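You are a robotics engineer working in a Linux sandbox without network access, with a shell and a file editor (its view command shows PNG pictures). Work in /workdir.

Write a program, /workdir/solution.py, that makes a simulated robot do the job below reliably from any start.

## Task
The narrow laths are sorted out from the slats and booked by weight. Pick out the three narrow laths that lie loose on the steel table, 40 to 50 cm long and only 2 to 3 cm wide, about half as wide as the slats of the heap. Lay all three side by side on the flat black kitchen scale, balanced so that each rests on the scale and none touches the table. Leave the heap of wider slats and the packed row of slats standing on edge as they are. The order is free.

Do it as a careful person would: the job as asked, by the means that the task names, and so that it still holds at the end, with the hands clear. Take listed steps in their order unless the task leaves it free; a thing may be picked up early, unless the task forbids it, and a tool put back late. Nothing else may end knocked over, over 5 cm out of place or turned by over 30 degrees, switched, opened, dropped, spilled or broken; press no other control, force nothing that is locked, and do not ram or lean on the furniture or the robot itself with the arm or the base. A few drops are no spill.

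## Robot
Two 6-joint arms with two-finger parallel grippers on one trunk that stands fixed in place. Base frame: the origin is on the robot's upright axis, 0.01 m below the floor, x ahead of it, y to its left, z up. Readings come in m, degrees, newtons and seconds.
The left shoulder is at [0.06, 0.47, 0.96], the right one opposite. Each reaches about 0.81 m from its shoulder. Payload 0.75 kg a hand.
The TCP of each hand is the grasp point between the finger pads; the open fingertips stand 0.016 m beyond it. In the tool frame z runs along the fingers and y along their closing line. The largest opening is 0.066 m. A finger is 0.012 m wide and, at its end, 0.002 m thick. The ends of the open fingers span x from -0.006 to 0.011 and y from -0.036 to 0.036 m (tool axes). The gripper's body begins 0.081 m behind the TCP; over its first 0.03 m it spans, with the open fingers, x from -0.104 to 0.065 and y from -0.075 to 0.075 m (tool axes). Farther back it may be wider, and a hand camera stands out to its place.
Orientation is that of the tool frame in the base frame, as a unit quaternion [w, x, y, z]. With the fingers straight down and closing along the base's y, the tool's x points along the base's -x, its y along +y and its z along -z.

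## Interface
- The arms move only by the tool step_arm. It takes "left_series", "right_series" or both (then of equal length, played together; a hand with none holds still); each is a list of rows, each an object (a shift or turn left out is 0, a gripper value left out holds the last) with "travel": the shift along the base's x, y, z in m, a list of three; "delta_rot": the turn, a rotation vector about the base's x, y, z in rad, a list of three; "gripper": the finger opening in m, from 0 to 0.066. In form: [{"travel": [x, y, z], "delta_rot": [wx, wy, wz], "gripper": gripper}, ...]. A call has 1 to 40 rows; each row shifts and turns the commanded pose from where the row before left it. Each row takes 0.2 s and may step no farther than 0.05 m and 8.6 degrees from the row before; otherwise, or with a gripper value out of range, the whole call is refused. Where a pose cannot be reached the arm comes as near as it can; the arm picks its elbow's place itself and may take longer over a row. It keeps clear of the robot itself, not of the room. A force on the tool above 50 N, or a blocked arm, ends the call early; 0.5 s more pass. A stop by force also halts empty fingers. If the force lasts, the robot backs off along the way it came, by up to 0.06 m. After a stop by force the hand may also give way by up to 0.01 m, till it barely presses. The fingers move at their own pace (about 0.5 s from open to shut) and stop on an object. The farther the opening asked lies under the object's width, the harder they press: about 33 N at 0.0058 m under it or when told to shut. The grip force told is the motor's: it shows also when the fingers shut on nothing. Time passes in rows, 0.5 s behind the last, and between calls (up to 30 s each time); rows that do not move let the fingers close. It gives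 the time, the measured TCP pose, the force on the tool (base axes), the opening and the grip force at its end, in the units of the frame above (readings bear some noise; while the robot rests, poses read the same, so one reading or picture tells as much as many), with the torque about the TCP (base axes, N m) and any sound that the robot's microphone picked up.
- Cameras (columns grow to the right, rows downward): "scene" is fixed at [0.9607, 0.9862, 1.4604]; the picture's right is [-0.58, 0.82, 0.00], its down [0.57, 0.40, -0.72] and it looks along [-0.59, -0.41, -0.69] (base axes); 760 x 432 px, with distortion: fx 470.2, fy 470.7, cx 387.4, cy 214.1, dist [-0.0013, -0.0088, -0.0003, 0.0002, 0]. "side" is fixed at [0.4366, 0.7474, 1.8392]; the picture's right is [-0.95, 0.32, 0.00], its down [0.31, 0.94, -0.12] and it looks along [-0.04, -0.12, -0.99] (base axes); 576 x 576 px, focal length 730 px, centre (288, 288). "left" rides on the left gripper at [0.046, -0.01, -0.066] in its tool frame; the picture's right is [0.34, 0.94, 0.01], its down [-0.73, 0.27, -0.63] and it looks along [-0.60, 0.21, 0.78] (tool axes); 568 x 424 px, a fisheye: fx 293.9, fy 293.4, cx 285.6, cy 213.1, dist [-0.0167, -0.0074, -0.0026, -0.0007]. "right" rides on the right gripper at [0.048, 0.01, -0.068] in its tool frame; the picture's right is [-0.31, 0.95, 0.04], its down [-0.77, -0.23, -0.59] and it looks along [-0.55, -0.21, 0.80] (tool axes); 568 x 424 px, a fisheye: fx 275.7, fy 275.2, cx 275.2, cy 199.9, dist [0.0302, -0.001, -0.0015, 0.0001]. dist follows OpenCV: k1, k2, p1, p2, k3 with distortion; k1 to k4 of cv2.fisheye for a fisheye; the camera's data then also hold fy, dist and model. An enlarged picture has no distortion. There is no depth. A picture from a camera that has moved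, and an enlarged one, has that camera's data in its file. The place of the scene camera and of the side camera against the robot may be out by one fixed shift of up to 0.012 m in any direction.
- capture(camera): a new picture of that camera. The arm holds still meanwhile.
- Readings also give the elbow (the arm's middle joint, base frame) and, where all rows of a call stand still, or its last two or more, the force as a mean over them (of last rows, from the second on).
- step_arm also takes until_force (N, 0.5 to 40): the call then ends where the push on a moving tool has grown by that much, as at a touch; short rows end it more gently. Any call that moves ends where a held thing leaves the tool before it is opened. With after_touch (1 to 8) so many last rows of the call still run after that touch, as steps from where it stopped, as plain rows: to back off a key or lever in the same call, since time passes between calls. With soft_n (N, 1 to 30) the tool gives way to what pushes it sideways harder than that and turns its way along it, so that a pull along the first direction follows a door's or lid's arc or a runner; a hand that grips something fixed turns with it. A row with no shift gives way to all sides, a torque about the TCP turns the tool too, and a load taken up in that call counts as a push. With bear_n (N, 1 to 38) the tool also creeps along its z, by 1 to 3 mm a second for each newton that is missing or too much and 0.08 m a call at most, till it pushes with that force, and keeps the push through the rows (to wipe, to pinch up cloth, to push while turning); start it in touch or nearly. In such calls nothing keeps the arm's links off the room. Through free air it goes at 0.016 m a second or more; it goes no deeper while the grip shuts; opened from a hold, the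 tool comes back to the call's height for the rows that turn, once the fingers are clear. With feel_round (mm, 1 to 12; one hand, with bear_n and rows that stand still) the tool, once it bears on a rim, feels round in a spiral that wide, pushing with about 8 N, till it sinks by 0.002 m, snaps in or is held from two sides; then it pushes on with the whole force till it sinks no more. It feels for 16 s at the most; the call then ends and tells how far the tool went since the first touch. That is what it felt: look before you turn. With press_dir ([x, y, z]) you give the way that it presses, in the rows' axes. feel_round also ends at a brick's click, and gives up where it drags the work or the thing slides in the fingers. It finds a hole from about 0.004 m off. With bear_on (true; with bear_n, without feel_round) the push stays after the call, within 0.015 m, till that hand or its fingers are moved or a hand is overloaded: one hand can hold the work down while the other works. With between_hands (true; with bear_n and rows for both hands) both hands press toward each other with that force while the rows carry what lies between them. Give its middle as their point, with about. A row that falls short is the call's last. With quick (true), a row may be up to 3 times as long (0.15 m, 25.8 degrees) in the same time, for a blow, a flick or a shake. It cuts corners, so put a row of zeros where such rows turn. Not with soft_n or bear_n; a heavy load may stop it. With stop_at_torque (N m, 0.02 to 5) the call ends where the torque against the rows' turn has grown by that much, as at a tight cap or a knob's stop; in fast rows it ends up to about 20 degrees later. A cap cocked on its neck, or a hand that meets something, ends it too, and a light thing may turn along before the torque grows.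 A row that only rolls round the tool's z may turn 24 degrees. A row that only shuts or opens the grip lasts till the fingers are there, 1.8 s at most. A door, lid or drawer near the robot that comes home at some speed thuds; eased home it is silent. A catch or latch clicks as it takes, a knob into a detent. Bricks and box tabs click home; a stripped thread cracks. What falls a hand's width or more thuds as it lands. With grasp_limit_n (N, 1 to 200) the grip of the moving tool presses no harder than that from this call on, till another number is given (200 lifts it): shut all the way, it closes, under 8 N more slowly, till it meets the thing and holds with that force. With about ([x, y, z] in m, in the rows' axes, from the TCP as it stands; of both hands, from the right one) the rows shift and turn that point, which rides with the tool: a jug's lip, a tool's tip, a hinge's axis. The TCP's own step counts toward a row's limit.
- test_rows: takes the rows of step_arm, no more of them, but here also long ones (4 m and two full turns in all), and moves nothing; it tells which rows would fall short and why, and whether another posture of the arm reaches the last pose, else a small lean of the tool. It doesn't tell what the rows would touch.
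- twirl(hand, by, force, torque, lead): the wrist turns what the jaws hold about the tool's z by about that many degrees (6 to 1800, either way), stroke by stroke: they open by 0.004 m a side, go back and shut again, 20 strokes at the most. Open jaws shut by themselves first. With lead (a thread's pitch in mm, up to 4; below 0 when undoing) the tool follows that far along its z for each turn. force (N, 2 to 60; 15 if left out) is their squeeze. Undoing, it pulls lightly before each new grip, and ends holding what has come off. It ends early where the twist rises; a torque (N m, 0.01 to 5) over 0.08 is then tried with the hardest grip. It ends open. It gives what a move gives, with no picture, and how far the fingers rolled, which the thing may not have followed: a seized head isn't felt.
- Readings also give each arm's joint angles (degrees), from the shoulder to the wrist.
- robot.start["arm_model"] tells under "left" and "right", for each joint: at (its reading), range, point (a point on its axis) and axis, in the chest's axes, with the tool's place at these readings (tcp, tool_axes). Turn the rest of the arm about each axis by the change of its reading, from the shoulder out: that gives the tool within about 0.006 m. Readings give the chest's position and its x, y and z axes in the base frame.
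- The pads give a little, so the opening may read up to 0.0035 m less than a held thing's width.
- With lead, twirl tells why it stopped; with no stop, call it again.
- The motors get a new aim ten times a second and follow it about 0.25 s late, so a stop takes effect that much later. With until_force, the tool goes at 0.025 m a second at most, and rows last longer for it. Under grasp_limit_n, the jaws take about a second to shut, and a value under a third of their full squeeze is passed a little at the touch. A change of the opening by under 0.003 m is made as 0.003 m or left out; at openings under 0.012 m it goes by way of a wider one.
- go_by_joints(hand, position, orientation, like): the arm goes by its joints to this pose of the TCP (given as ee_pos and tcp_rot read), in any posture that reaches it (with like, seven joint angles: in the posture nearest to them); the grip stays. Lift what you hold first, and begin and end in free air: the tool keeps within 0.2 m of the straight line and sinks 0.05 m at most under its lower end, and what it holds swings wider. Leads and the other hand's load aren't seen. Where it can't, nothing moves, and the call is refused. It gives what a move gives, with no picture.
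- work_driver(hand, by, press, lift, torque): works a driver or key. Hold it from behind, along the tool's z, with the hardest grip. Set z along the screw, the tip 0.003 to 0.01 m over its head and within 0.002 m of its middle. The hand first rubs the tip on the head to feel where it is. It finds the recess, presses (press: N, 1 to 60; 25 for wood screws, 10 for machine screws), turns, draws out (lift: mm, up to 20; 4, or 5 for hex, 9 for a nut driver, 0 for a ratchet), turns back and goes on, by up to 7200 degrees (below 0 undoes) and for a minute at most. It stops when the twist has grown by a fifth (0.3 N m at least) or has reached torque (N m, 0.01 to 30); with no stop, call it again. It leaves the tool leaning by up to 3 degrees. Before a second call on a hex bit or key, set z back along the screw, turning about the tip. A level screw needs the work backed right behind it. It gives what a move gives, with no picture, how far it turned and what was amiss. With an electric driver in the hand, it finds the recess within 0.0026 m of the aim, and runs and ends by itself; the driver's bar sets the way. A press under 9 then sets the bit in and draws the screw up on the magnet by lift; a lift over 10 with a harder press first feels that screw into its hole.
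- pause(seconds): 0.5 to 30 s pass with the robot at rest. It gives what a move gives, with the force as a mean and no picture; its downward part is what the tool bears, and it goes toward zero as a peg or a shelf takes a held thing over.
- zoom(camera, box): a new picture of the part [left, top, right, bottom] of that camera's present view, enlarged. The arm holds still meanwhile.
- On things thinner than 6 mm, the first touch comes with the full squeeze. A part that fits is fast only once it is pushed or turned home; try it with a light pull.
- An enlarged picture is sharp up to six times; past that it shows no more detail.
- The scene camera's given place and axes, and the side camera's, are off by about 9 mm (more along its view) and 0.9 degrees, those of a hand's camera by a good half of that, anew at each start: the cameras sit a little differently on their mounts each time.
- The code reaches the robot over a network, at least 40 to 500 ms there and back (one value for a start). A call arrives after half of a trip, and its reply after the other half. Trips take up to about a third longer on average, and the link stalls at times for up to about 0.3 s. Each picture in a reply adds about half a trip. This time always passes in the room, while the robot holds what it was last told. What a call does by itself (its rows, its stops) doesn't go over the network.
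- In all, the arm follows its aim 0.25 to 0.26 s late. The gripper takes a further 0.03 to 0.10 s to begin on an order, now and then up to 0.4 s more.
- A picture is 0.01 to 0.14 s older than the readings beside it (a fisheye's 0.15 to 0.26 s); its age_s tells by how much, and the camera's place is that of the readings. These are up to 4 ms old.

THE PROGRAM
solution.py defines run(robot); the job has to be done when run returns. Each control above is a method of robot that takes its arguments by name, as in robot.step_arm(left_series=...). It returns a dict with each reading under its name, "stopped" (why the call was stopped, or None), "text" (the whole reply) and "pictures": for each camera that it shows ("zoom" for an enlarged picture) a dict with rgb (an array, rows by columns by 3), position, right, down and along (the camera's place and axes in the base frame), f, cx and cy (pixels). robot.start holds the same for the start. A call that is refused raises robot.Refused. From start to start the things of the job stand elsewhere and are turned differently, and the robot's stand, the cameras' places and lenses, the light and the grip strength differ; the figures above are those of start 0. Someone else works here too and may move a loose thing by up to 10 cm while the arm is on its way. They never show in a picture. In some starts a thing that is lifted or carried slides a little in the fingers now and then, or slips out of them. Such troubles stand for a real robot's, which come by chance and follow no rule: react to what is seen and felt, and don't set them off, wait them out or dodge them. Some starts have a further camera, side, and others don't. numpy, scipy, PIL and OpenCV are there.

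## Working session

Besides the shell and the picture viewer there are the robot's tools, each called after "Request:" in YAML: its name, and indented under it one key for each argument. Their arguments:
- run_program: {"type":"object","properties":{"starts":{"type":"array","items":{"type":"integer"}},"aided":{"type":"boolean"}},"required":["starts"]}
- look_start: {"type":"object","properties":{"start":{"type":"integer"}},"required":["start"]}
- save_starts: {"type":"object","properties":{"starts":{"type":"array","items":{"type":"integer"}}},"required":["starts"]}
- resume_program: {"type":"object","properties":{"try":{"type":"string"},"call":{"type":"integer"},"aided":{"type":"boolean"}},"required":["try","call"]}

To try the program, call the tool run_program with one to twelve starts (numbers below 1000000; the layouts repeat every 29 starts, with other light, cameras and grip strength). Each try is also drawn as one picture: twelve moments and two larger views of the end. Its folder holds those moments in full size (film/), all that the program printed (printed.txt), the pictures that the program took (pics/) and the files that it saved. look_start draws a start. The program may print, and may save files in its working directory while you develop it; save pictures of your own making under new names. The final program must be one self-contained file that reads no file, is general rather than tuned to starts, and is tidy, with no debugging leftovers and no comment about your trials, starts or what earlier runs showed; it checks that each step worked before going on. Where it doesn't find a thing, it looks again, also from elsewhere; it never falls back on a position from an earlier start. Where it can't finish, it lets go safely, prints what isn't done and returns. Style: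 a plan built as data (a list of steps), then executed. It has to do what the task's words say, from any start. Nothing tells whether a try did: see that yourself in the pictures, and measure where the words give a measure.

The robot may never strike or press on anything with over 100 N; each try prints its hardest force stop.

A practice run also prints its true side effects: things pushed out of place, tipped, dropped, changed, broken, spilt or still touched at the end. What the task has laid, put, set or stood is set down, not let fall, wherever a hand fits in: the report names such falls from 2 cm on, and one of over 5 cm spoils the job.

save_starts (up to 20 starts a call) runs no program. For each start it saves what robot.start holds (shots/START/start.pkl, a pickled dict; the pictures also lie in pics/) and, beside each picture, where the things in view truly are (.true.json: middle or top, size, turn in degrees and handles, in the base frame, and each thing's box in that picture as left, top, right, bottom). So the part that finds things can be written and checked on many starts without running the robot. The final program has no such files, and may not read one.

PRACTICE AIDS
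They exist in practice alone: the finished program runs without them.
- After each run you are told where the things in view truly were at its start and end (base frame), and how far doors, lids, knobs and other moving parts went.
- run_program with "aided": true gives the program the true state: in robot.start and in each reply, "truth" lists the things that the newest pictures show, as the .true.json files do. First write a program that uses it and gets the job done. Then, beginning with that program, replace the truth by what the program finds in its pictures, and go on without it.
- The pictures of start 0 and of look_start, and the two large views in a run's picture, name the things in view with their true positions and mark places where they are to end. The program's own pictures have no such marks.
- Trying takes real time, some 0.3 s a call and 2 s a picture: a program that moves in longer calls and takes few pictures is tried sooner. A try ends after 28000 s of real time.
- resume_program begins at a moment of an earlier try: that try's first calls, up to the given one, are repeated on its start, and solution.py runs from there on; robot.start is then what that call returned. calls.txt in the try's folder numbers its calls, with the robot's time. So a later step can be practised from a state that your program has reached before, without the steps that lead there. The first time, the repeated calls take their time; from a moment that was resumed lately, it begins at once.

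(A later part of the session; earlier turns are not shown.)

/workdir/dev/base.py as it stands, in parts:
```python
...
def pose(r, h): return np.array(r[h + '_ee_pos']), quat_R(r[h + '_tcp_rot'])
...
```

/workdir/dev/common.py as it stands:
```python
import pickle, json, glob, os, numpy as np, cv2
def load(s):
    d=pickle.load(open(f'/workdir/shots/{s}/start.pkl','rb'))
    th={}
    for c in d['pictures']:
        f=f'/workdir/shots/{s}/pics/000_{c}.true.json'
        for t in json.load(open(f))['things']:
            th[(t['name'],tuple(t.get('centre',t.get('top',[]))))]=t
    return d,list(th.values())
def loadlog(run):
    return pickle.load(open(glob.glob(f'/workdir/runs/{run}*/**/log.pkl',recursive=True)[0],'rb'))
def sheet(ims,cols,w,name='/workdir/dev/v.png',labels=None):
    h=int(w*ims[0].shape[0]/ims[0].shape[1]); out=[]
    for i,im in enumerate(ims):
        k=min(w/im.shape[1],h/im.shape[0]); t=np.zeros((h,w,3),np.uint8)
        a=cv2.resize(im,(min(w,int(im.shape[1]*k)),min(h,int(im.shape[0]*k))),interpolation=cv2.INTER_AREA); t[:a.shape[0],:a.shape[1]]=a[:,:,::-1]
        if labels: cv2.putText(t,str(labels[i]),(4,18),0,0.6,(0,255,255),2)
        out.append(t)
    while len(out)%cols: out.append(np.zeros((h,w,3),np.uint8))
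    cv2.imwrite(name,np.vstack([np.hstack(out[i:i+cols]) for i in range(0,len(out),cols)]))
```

View /workdir/dev/v.png

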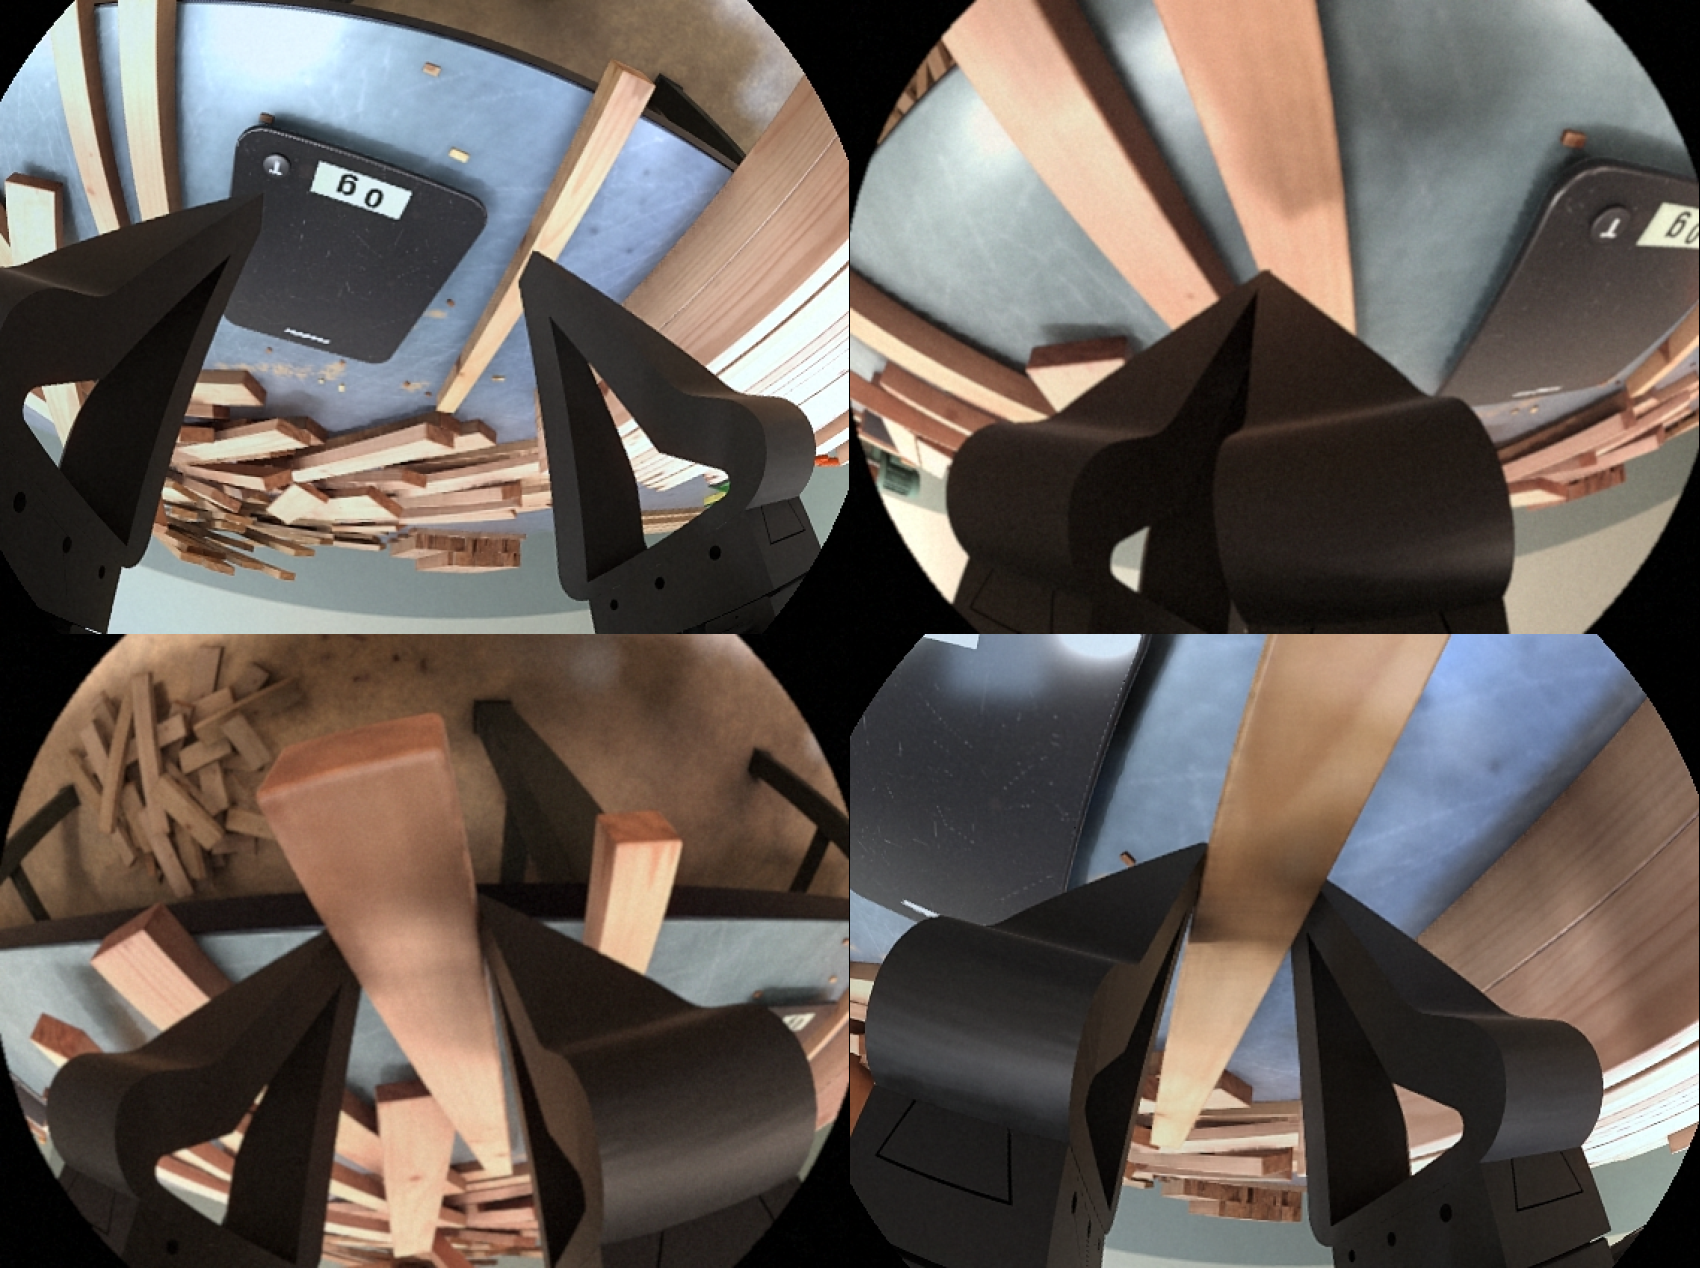

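```bash
cd /workdir && cat > dev/fing.py <<'E'
import sys; sys.path.insert(0,'/workdir/dev')
from common import *; from base import *
L=loadlog('004')
def grid(im,k=2.0):
    im=(255*(im/255.)**0.5).astype('uint8')
    im=cv2.resize(im[90:],None,fx=k,fy=k,interpolation=cv2.INTER_CUBIC)
    return im
a=grid(L[5][2]['right']['rgb'],1.7);b=grid(L[13][2]['right']['rgb'],1.7);c=grid(L[2][2]['left']['rgb'],1.7);d=grid(L[41][2]['left']['rgb'],1.7)
cv2.imwrite('dev/v.png',np.vstack([np.hstack([a,b]),np.hstack([c,d])])[:,:,::-1]); print(a.shape)
for s in range(0,40,4):
    d,_=load(s)
    for h in ('left','right'):
        p,R=pose(d,h); c=d['pictures'][h]
        print(s,h,(R.T@(c['position']-p)).round(4),(R.T@c['along']).round(2),(R.T@c['right']).round(2),c['f'],c['rgb'].shape,c['model'],end=' | ')
    print()
E
python3 dev/fing.py | cut -c1-220
```

```text
(568, 966, 3)
0 left [ 0.0468 -0.0097 -0.0655] [-0.6   0.21  0.78] [0.34 0.94 0.01] 293.9 (424, 568, 3) fisheye | 0 right [ 0.0488  0.0097 -0.0695] [-0.56 -0.21  0.8 ] [-0.31  0.95  0.03] 275.7 (424, 568, 3) fisheye | 
4 left [ 0.0484 -0.0136 -0.0622] [-0.52  0.19  0.83] [ 0.33  0.95 -0.01] 288.3 (424, 568, 3) fisheye | 4 right [ 0.0501  0.0088 -0.0652] [-0.57 -0.09  0.81] [-0.24  0.97 -0.06] 278.7 (424, 568, 3) fisheye | 
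8 left [ 0.0528 -0.0092 -0.0647] [-0.57  0.11  0.82] [0.23 0.97 0.03] 291.8 (424, 568, 3) fisheye | 8 right [ 0.0505  0.0118 -0.0649] [-0.64 -0.16  0.75] [-0.23  0.97  0.01] 290.3 (424, 568, 3) fisheye | 
12 left [ 0.0486 -0.0072 -0.066 ] [-0.5   0.19  0.85] [ 0.23  0.97 -0.08] 290.3 (424, 568, 3) fisheye | 12 right [ 0.0508  0.0199 -0.0708] [-0.52 -0.13  0.85] [-0.24  0.97  0.  ] 282.9 (424, 568, 3) fisheye | 
16 left [ 0.05   -0.0119 -0.0676] [-0.58  0.1   0.81] [0.21 0.98 0.03] 271.6 (424, 568, 3) fisheye | 16 right [ 0.0463  0.0158 -0.0685] [-0.6  -0.15  0.79] [-0.29  0.96 -0.04] 270.4 (424, 568, 3) fisheye | 
20 left [ 0.0502 -0.0078 -0.0663] [-0.63  0.18  0.75] [ 0.2   0.98 -0.06] 289.2 (424, 568, 3) fisheye | 20 right [ 0.0449  0.0172 -0.066 ] [-0.55 -0.08  0.83] [-0.19  0.98 -0.04] 287.5 (424, 568, 3) fisheye | 
24 left [ 0.0517 -0.018  -0.0631] [-0.54  0.14  0.83] [ 0.18  0.98 -0.05] 299.3 (424, 568, 3) fisheye | 24 right [ 0.0507  0.0122 -0.0677] [-0.59 -0.15  0.8 ] [-0.3   0.95 -0.04] 289.7 (424, 568, 3) fisheye | 
28 left [ 0.0536 -0.0154 -0.0666] [-0.57  0.17  0.8 ] [ 0.21  0.98 -0.06] 282.0 (424, 568, 3) fisheye | 28 right [ 0.0498  0.0122 -0.0672] [-0.61 -0.15  0.78] [-0.18  0.98  0.06] 285.5 (424, 568, 3) fisheye | 
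32 left [ 0.0519 -0.0168 -0.0683] [-0.55  0.16  0.82] [0.3  0.95 0.02] 293.3 (424, 568, 3) fisheye | 32 right [ 0.0471  0.0189 -0.0663] [-0.56 -0.08  0.83] [-0.26  0.96 -0.08] 290.1 (424, 568, 3) fisheye | 
36 left [ 0.0524 -0.0108 -0.0684] [-0.51  0.17  0.84] [ 0.24  0.97 -0.05] 288.1 (424, 568, 3) fisheye | 36 right [ 0.0489  0.0114 -0.0649] [-0.58 -0.19  0.79] [-0.29  0.96  0.02] 279.5 (424, 568, 3) fisheye | 
```

View /workdir/dev/v.png

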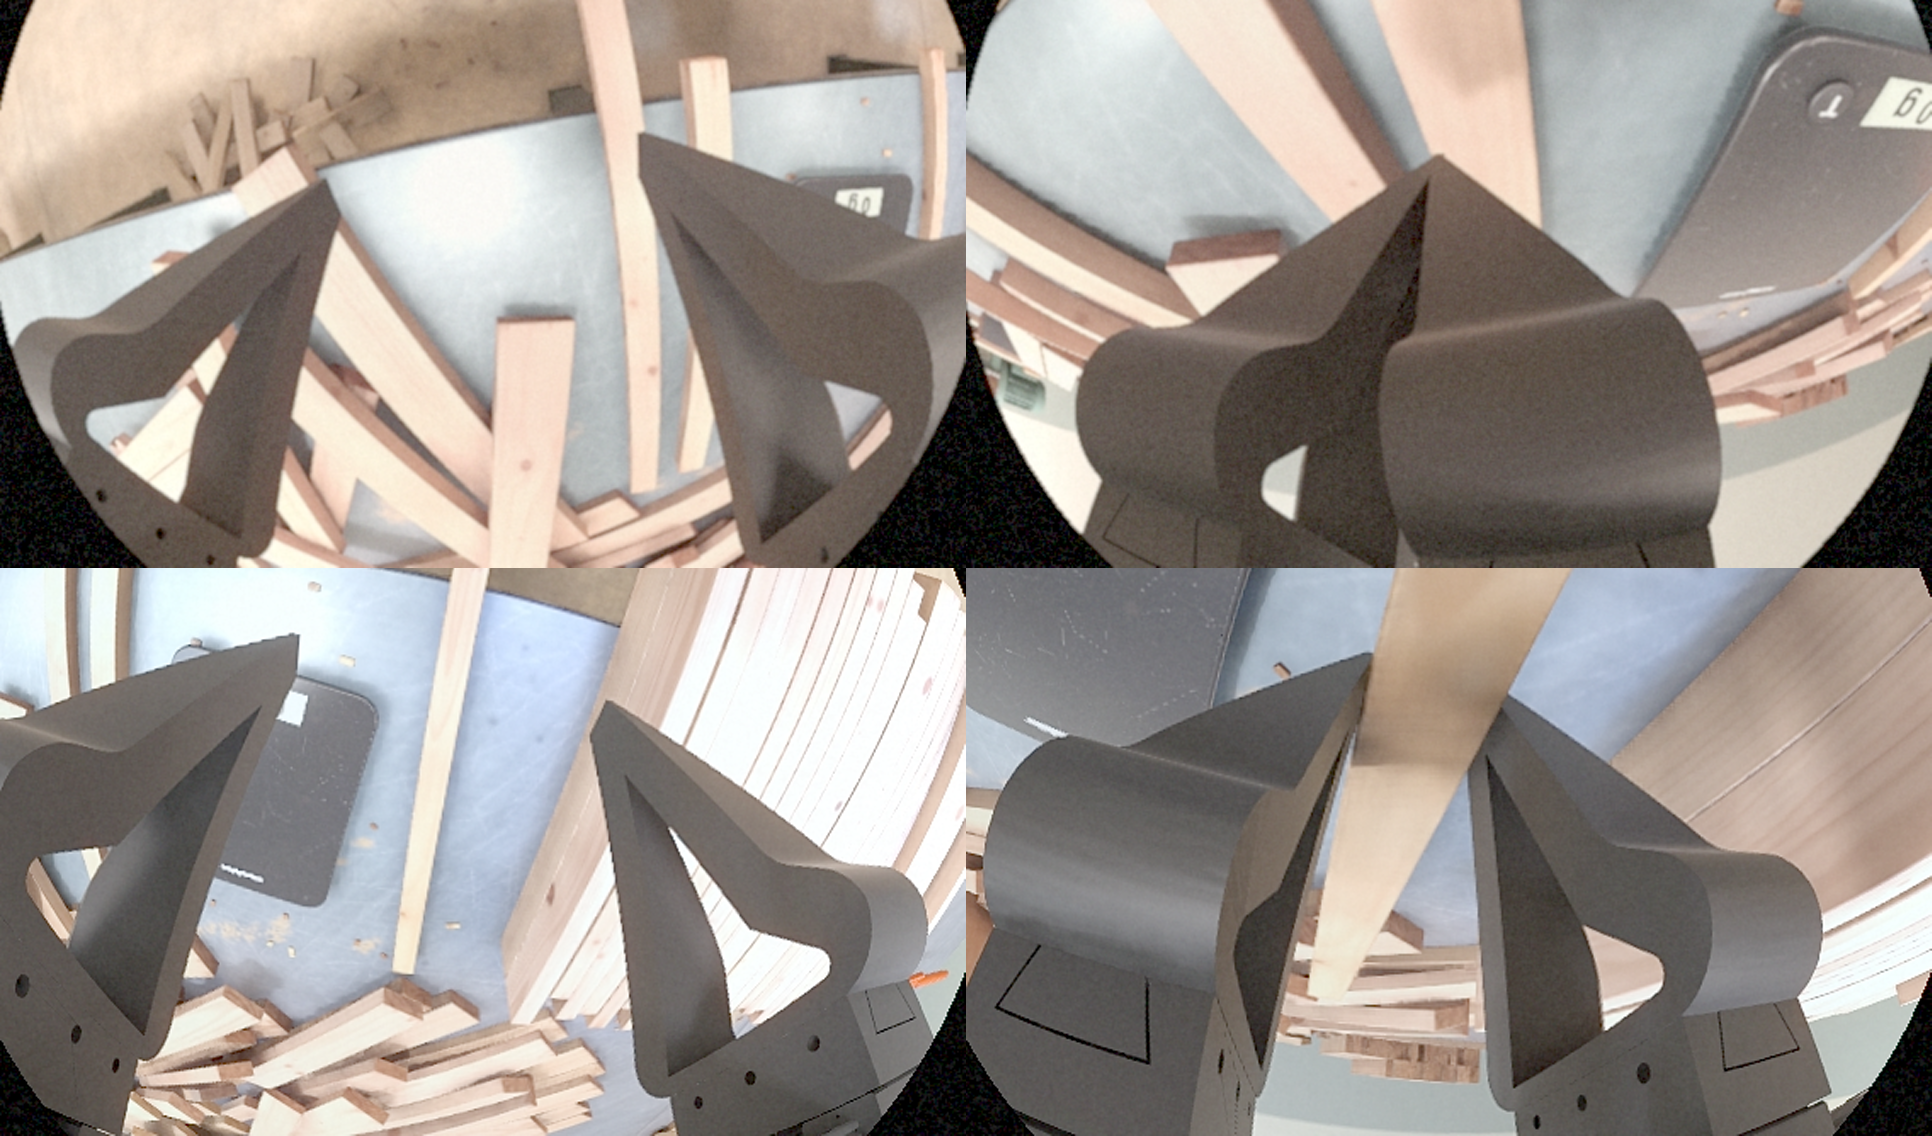

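```bash
cd /workdir && cat > dev/fing2.py <<'E'
import sys; sys.path.insert(0,'/workdir/dev')
from common import *; from base import *
L=loadlog('004')
def ray(i,h,u,v):
    c=L[i][2][h]; p,R=pose(L[i][1],h)
    K=np.array([[c['f'],0,c['cx']],[0,c['fy'],c['cy']],[0,0,1]])
    x=cv2.fisheye.undistortPoints(np.array([[[u/1.7,v/1.7+90]]]),K,c['dist'])[0,0]
    d=x[0]*c['right']+x[1]*c['down']+c['along']
    return R.T@(c['position']-p), R.T@d/np.linalg.norm(d)
def pl(i,h,u,v,y):
    o,d=ray(i,h,u,v); return (o+d*(y-o[1])/d[1]).round(4)
def tri(obs):
    A=np.zeros((3,3));b=np.zeros(3)
    for i,h,u,v,s in obs:
        o,d=ray(i,h,u,v); o=o*[1,s,1]; d=d*[1,s,1]; o[1]-=L[i][1][h+'_width']/2
        M=np.eye(3)-np.outer(d,d);A+=M;b+=M@o
    return np.linalg.solve(A,b).round(4)
r,l='right','left'
print('P1',tri([(5,r,328,180,-1),(5,r,640,133,1)]),tri([(2,l,299,635-568,-1),(2,l,607,701-568,1)]),tri([(5,r,328,180,-1),(13,r,474,155,-1)]),tri([(5,r,640,133,1),(13,r,474,155,1)]))
print('P2',tri([(5,r,339,217,-1),(5,r,639,176,1)]),tri([(2,l,298,672-568,-1),(2,l,590,737-568,1)]))
print('P3',tri([(5,r,274,540,-1),(5,r,738,555,1)]),tri([(2,l,166,1042-568,-1),(2,l,640,1078-568,1)]))
print('bend',tri([(5,r,135,333,-1),(5,r,805,283,1)]),tri([(2,l,120,752-568,-1),(2,l,780,862-568,1)]))
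print('knuckle in',tri([(5,r,52,390,-1),(5,r,930,380,1)]))
print('outer end',tri([(5,r,75,315,-1),(5,r,930,240,1),(13,r,215,328,-1),(13,r,668,297,1)]),tri([(41,l,1128-966,750-568,-1),(41,l,1722-966,850-568,1)]))
print('knuckle top',tri([(13,r,165,330,-1),(13,r,690,300,1)]),tri([(41,l,1060-966,738-568,-1),(41,l,1780-966,855-568,1)]))
print('knuckle out',tri([(13,r,111,410,-1),(13,r,755,440,1)]),tri([(41,l,985-966,860-568,-1),(41,l,1822-966,925-568,1)]))
print('knuckle base',tri([(13,r,136,485,-1),(13,r,742,528,1)]),tri([(41,l,1015-966,935-568,-1),(41,l,1800-966,1000-568,1)]))
print('base',tri([(13,r,120,540,-1),(13,r,750,566,1)]),tri([(41,l,968-966,1035-568,-1),(41,l,1830-966,1092-568,1)]))
E
python3 dev/fing2.py
```

```text
P1 [ 0.0227 -0.0091 -0.0107] [ 0.0091 -0.0051  0.0096] [0.0105 0.0048 0.0123] [ 0.0117 -0.0045  0.0107]
P2 [ 0.0174 -0.01   -0.0135] [ 0.0018 -0.0057  0.0087]
P3 [-0.0002 -0.0053 -0.0612] [-0.0213  0.0017 -0.0484]
bend [ 0.0328 -0.0069 -0.0516] [ 0.0191 -0.0006 -0.0369]
knuckle in [ 0.0357 -0.0042 -0.0619]
outer end [ 0.0283  0.0179 -0.0464] [ 0.0185  0.0188 -0.0348]
knuckle top [ 0.0353  0.0173 -0.0532] [ 0.0226  0.0223 -0.0391]
knuckle out [ 0.0353  0.0184 -0.0612] [ 0.023   0.0213 -0.0498]
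knuckle base [ 0.0306  0.0185 -0.0644] [ 0.0193  0.0189 -0.0538]
base [ 0.0309  0.0183 -0.068 ] [ 0.0191  0.0192 -0.0619]
```

```bash
cd /workdir && cat >> dev/fing2.py <<'E'
from scipy.optimize import least_squares
O={'P1':[(5,r,328,180,-1),(5,r,640,133,1),(2,l,299,67,-1),(2,l,607,133,1),(13,r,474,155,-1),(13,r,474,155,1)],
'P2':[(5,r,339,217,-1),(5,r,639,176,1),(2,l,298,104,-1),(2,l,590,169,1)],
'P3':[(5,r,274,540,-1),(5,r,738,555,1),(2,l,166,474,-1),(2,l,640,510,1),(41,l,1490-966,1095-568,1)],
'bend':[(5,r,135,333,-1),(5,r,805,283,1),(2,l,120,184,-1),(2,l,780,294,1),(13,r,345,345,-1),(41,l,1615-966,845-568,1),(41,l,1298-966,790-568,-1)],
'kin':[(5,r,52,390,-1),(5,r,930,380,1),(13,r,250,420,-1),(13,r,412,440,1),(2,l,872,925-568,1)],
'oend':[(5,r,75,315,-1),(5,r,930,240,1),(13,r,215,328,-1),(13,r,668,297,1),(41,l,1128-966,750-568,-1),(41,l,1722-966,850-568,1)],
'ktop':[(13,r,165,330,-1),(13,r,690,300,1),(41,l,1060-966,738-568,-1),(41,l,1780-966,855-568,1)],
'kout':[(13,r,111,410,-1),(13,r,755,440,1),(41,l,985-966,860-568,-1),(41,l,1822-966,925-568,1)],
'kbase':[(13,r,136,485,-1),(13,r,742,528,1),(41,l,1015-966,935-568,-1),(41,l,1800-966,1000-568,1)]}
def res(x):
    m={r:x[:3],l:x[3:6]}; P=x[6:].reshape(-1,3); out=[(P[0,[0,2]]-[0.011,0.016])*10]
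    for p,obs in zip(P,O.values()):
        for i,h,u,v,s in obs:
            o,d=ray(i,h,u,v); X=(p+[0,L[i][1][h+'_width']/2,0])*[1,s,1]
            out.append(np.cross(d,X-o-m[h]))
    return np.concatenate(out)
s=least_squares(res,np.zeros(6+3*len(O))); print('---',s.x[:6].round(4),np.abs(s.fun).max())
for k,p in zip(O,s.x[6:].reshape(-1,3)): print(k,p.round(4))
E
python3 dev/fing2.py | sed -n '/---/,$p'
```

```text
--- [-0.0005  0.0042  0.0052  0.0078 -0.0014 -0.0058] 0.001178508398583314
P1 [ 0.011  -0.0003  0.016 ]
P2 [ 0.0039 -0.0019  0.0121]
P3 [-0.021   0.0055 -0.053 ]
bend [ 0.0231  0.0047 -0.0388]
kin [ 0.0293  0.006  -0.0531]
oend [ 0.0239  0.0225 -0.0378]
ktop [ 0.0287  0.0241 -0.0429]
kout [ 0.0281  0.0254 -0.0536]
kbase [ 0.0222  0.0248 -0.0578]
```

```bash
cd /workdir && cat > dev/p0_head.py <<'E'
"""Lay the three narrow laths side by side on the kitchen scale."""
import itertools

import cv2
import numpy as np
from scipy import ndimage
from scipy.spatial.transform import Rotation

DEG = np.pi / 180
HANDS = ("left", "right")
UP = np.array([0.0, 0.0, 1.0])
FINGERS_DOWN = np.diag([-1.0, 1.0, -1.0])

# First guesses only: all sizes and heights are measured from the pictures.
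BENCH_HEIGHT = 0.78
SCALE_SIZE = (0.22, 0.17, 0.018)
LATH_SIZE = (0.45, 0.026, 0.020)


# ---------------------------------------------------------------- geometry

def turn(rotvec):
    return Rotation.from_rotvec(rotvec).as_matrix()


def rotvec_of(matrix):
    return Rotation.from_matrix(matrix).as_rotvec()


def attitude(yaw, pitch=0.0, roll=0.0):
    """Axes of a long thing: x along it, a positive pitch lowers its far end."""
    return Rotation.from_euler("ZYX", [yaw, pitch, roll]).as_matrix()


def half_turn(angle):
    """The angle of an undirected line, within +-90 degrees."""
    return (angle + np.pi / 2) % np.pi - np.pi / 2


def tool_pose(reading, hand):
    w, x, y, z = reading[hand + "_tcp_rot"]
    return np.array(reading[hand + "_ee_pos"]), Rotation.from_quat([x, y, z, w]).as_matrix()


def sample(image, pixels, outside=0.0):
    """Bilinear lookup at an array of (column, row) pairs."""
    grid = pixels.reshape(len(pixels), -1, 2).astype(np.float32)
    values = cv2.remap(image, grid, None, cv2.INTER_LINEAR, borderValue=(outside,) * 4)
    return values.reshape(pixels.shape[:-1] + image.shape[2:])


def line_samples(a, b, count):
    """Points spread over the segment from a to b, and its direction at each."""
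    a, b = np.asarray(a, float), np.asarray(b, float)
    points = a + ((np.arange(count) + 0.5) / count)[:, None] * (b - a)
    return points, np.tile((b - a) / np.linalg.norm(b - a), (count, 1))


class Estimate:
    """Numbers to be fitted, with a Gaussian prior round `mean`."""

    def __init__(self, value, sigma):
        self.value = np.array(value, float)
        self.trust(sigma)

    def trust(self, sigma):
        self.mean = self.value.copy()
        self.sigma = np.broadcast_to(np.array(sigma, float), self.value.shape).copy()

E
cat > dev/p1_view.py <<'E'

# ---------------------------------------------------------------- pictures

class View:
    """A picture with its camera. `error` shifts and turns the camera about `pivot`."""

    def __init__(self, picture, error, pivot=None):
        self.picture, self.error = picture, error
        self.given_place = np.array(picture["position"], float)
        self.given_axes = np.array([picture["right"], picture["down"], picture["along"]], float).T
        self.pivot = self.given_place if pivot is None else pivot
        rgb = cv2.GaussianBlur(np.asarray(picture["rgb"], np.float32), (0, 0), 0.7)
        red, blue = rgb[..., 0], rgb[..., 2]
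        self.rgb = rgb
        self.warmth = (red - blue) / (red + blue + 20)
        self.light = np.log(rgb.mean(axis=2) + 10)
        self.usable = np.zeros(red.shape, np.float32)
        self.usable[2:-2, 2:-2] = 1

    def mounted_place(self):
        return self.given_place

    def place(self):
        shift, twist = self.error.value[:3], self.error.value[3:]
        return self.pivot + shift + turn(twist) @ (self.mounted_place() - self.pivot)

    def project(self, points, errors=None):
        """Pixels of base-frame points; with `errors`, one set for each trial error."""
        error = self.error.value if errors is None else errors
        shift = error[:3] if errors is None else error[:, None, :3]
        local = (points - self.pivot - shift) @ turn(error[..., 3:])
        return self.lens((local + self.pivot - self.mounted_place()) @ self.given_axes)

    def lens(self, local):
        x, y, z = local[..., 0], local[..., 1], local[..., 2]
        picture = self.picture
        if picture.get("model") == "fisheye":
            k = picture["dist"]
            radius = np.hypot(x, y) + 1e-9
            angle = np.minimum(np.arctan2(radius, z), 1.4)
            a2 = angle * angle
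            gain = angle * (1 + a2 * (k[0] + a2 * (k[1] + a2 * (k[2] + a2 * k[3])))) / radius
            gain = np.where(angle < 1.4, gain, 3 / radius)
            x, y = x * gain, y * gain
        else:
            depth = np.maximum(z, 1e-3)
            x, y = np.clip(x / depth, -1.5, 1.5), np.clip(y / depth, -1.5, 1.5)
            if picture.get("dist") is not None:
                k1, k2, p1, p2, k3 = picture["dist"]
                r2 = x * x + y * y
                gain = 1 + r2 * (k1 + r2 * (k2 + r2 * k3))
                x, y = (x * gain + 2 * p1 * x * y + p2 * (r2 + 2 * x * x),
                        y * gain + 2 * p2 * x * y + p1 * (r2 + 2 * y * y))
        return np.stack([picture["cx"] + picture["f"] * x,
                         picture["cy"] + picture.get("fy", picture["f"]) * y], axis=-1)

    def blank(self, points, margin=0):
        """Leave out of use whatever the convex hull of the points covers."""
        hull = cv2.convexHull(np.round(self.project(points)).astype(np.int32))
        cv2.fillConvexPoly(self.usable, hull, 0)
        if margin:
            cv2.polylines(self.usable, [hull], True, 0, 2 * margin)

    def slopes(self, points, gradients):
        """How pixel offsets with these gradients depend on the camera's estimates."""
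        lever = points - self.pivot - self.error.value[:3]
        return [(self.error, -np.hstack([gradients, np.cross(lever, gradients)]))]

E
cat > dev/t1.py <<'E'
import sys; sys.path.insert(0,'/workdir/dev')
from common import *
exec(open('/workdir/dev/p0_head.py').read()+open('/workdir/dev/p1_view.py').read())
ims=[];lb=[]
for s in (1,4,12,17,19,21):
    d,th=load(s)
    sc=[t for t in th if t['name']=='kitchen scale'][0]
    g=np.arange(-0.4,0.4,0.002); X,Y=np.meshgrid(sc['centre'][0]-g,sc['centre'][1]-g,indexing='ij')
    P=np.stack([X,Y,X*0+0.80],-1)
    for c in ('scene','right'):
        v=View(d['pictures'][c],Estimate(np.zeros(6),1))
        px=v.project(P)
        ims.append(sample(v.rgb,px).astype('uint8')); lb.append(f'{s} {c}')
        w=sample(v.warmth,px)
        ims.append(cv2.applyColorMap(np.clip(128+w*400,0,255).astype('uint8'),cv2.COLORMAP_TURBO)[:,:,::-1]); lb.append('')
sheet(ims,6,300,labels=lb)
E
python3 dev/t1.py
```

```text
(no output)
```

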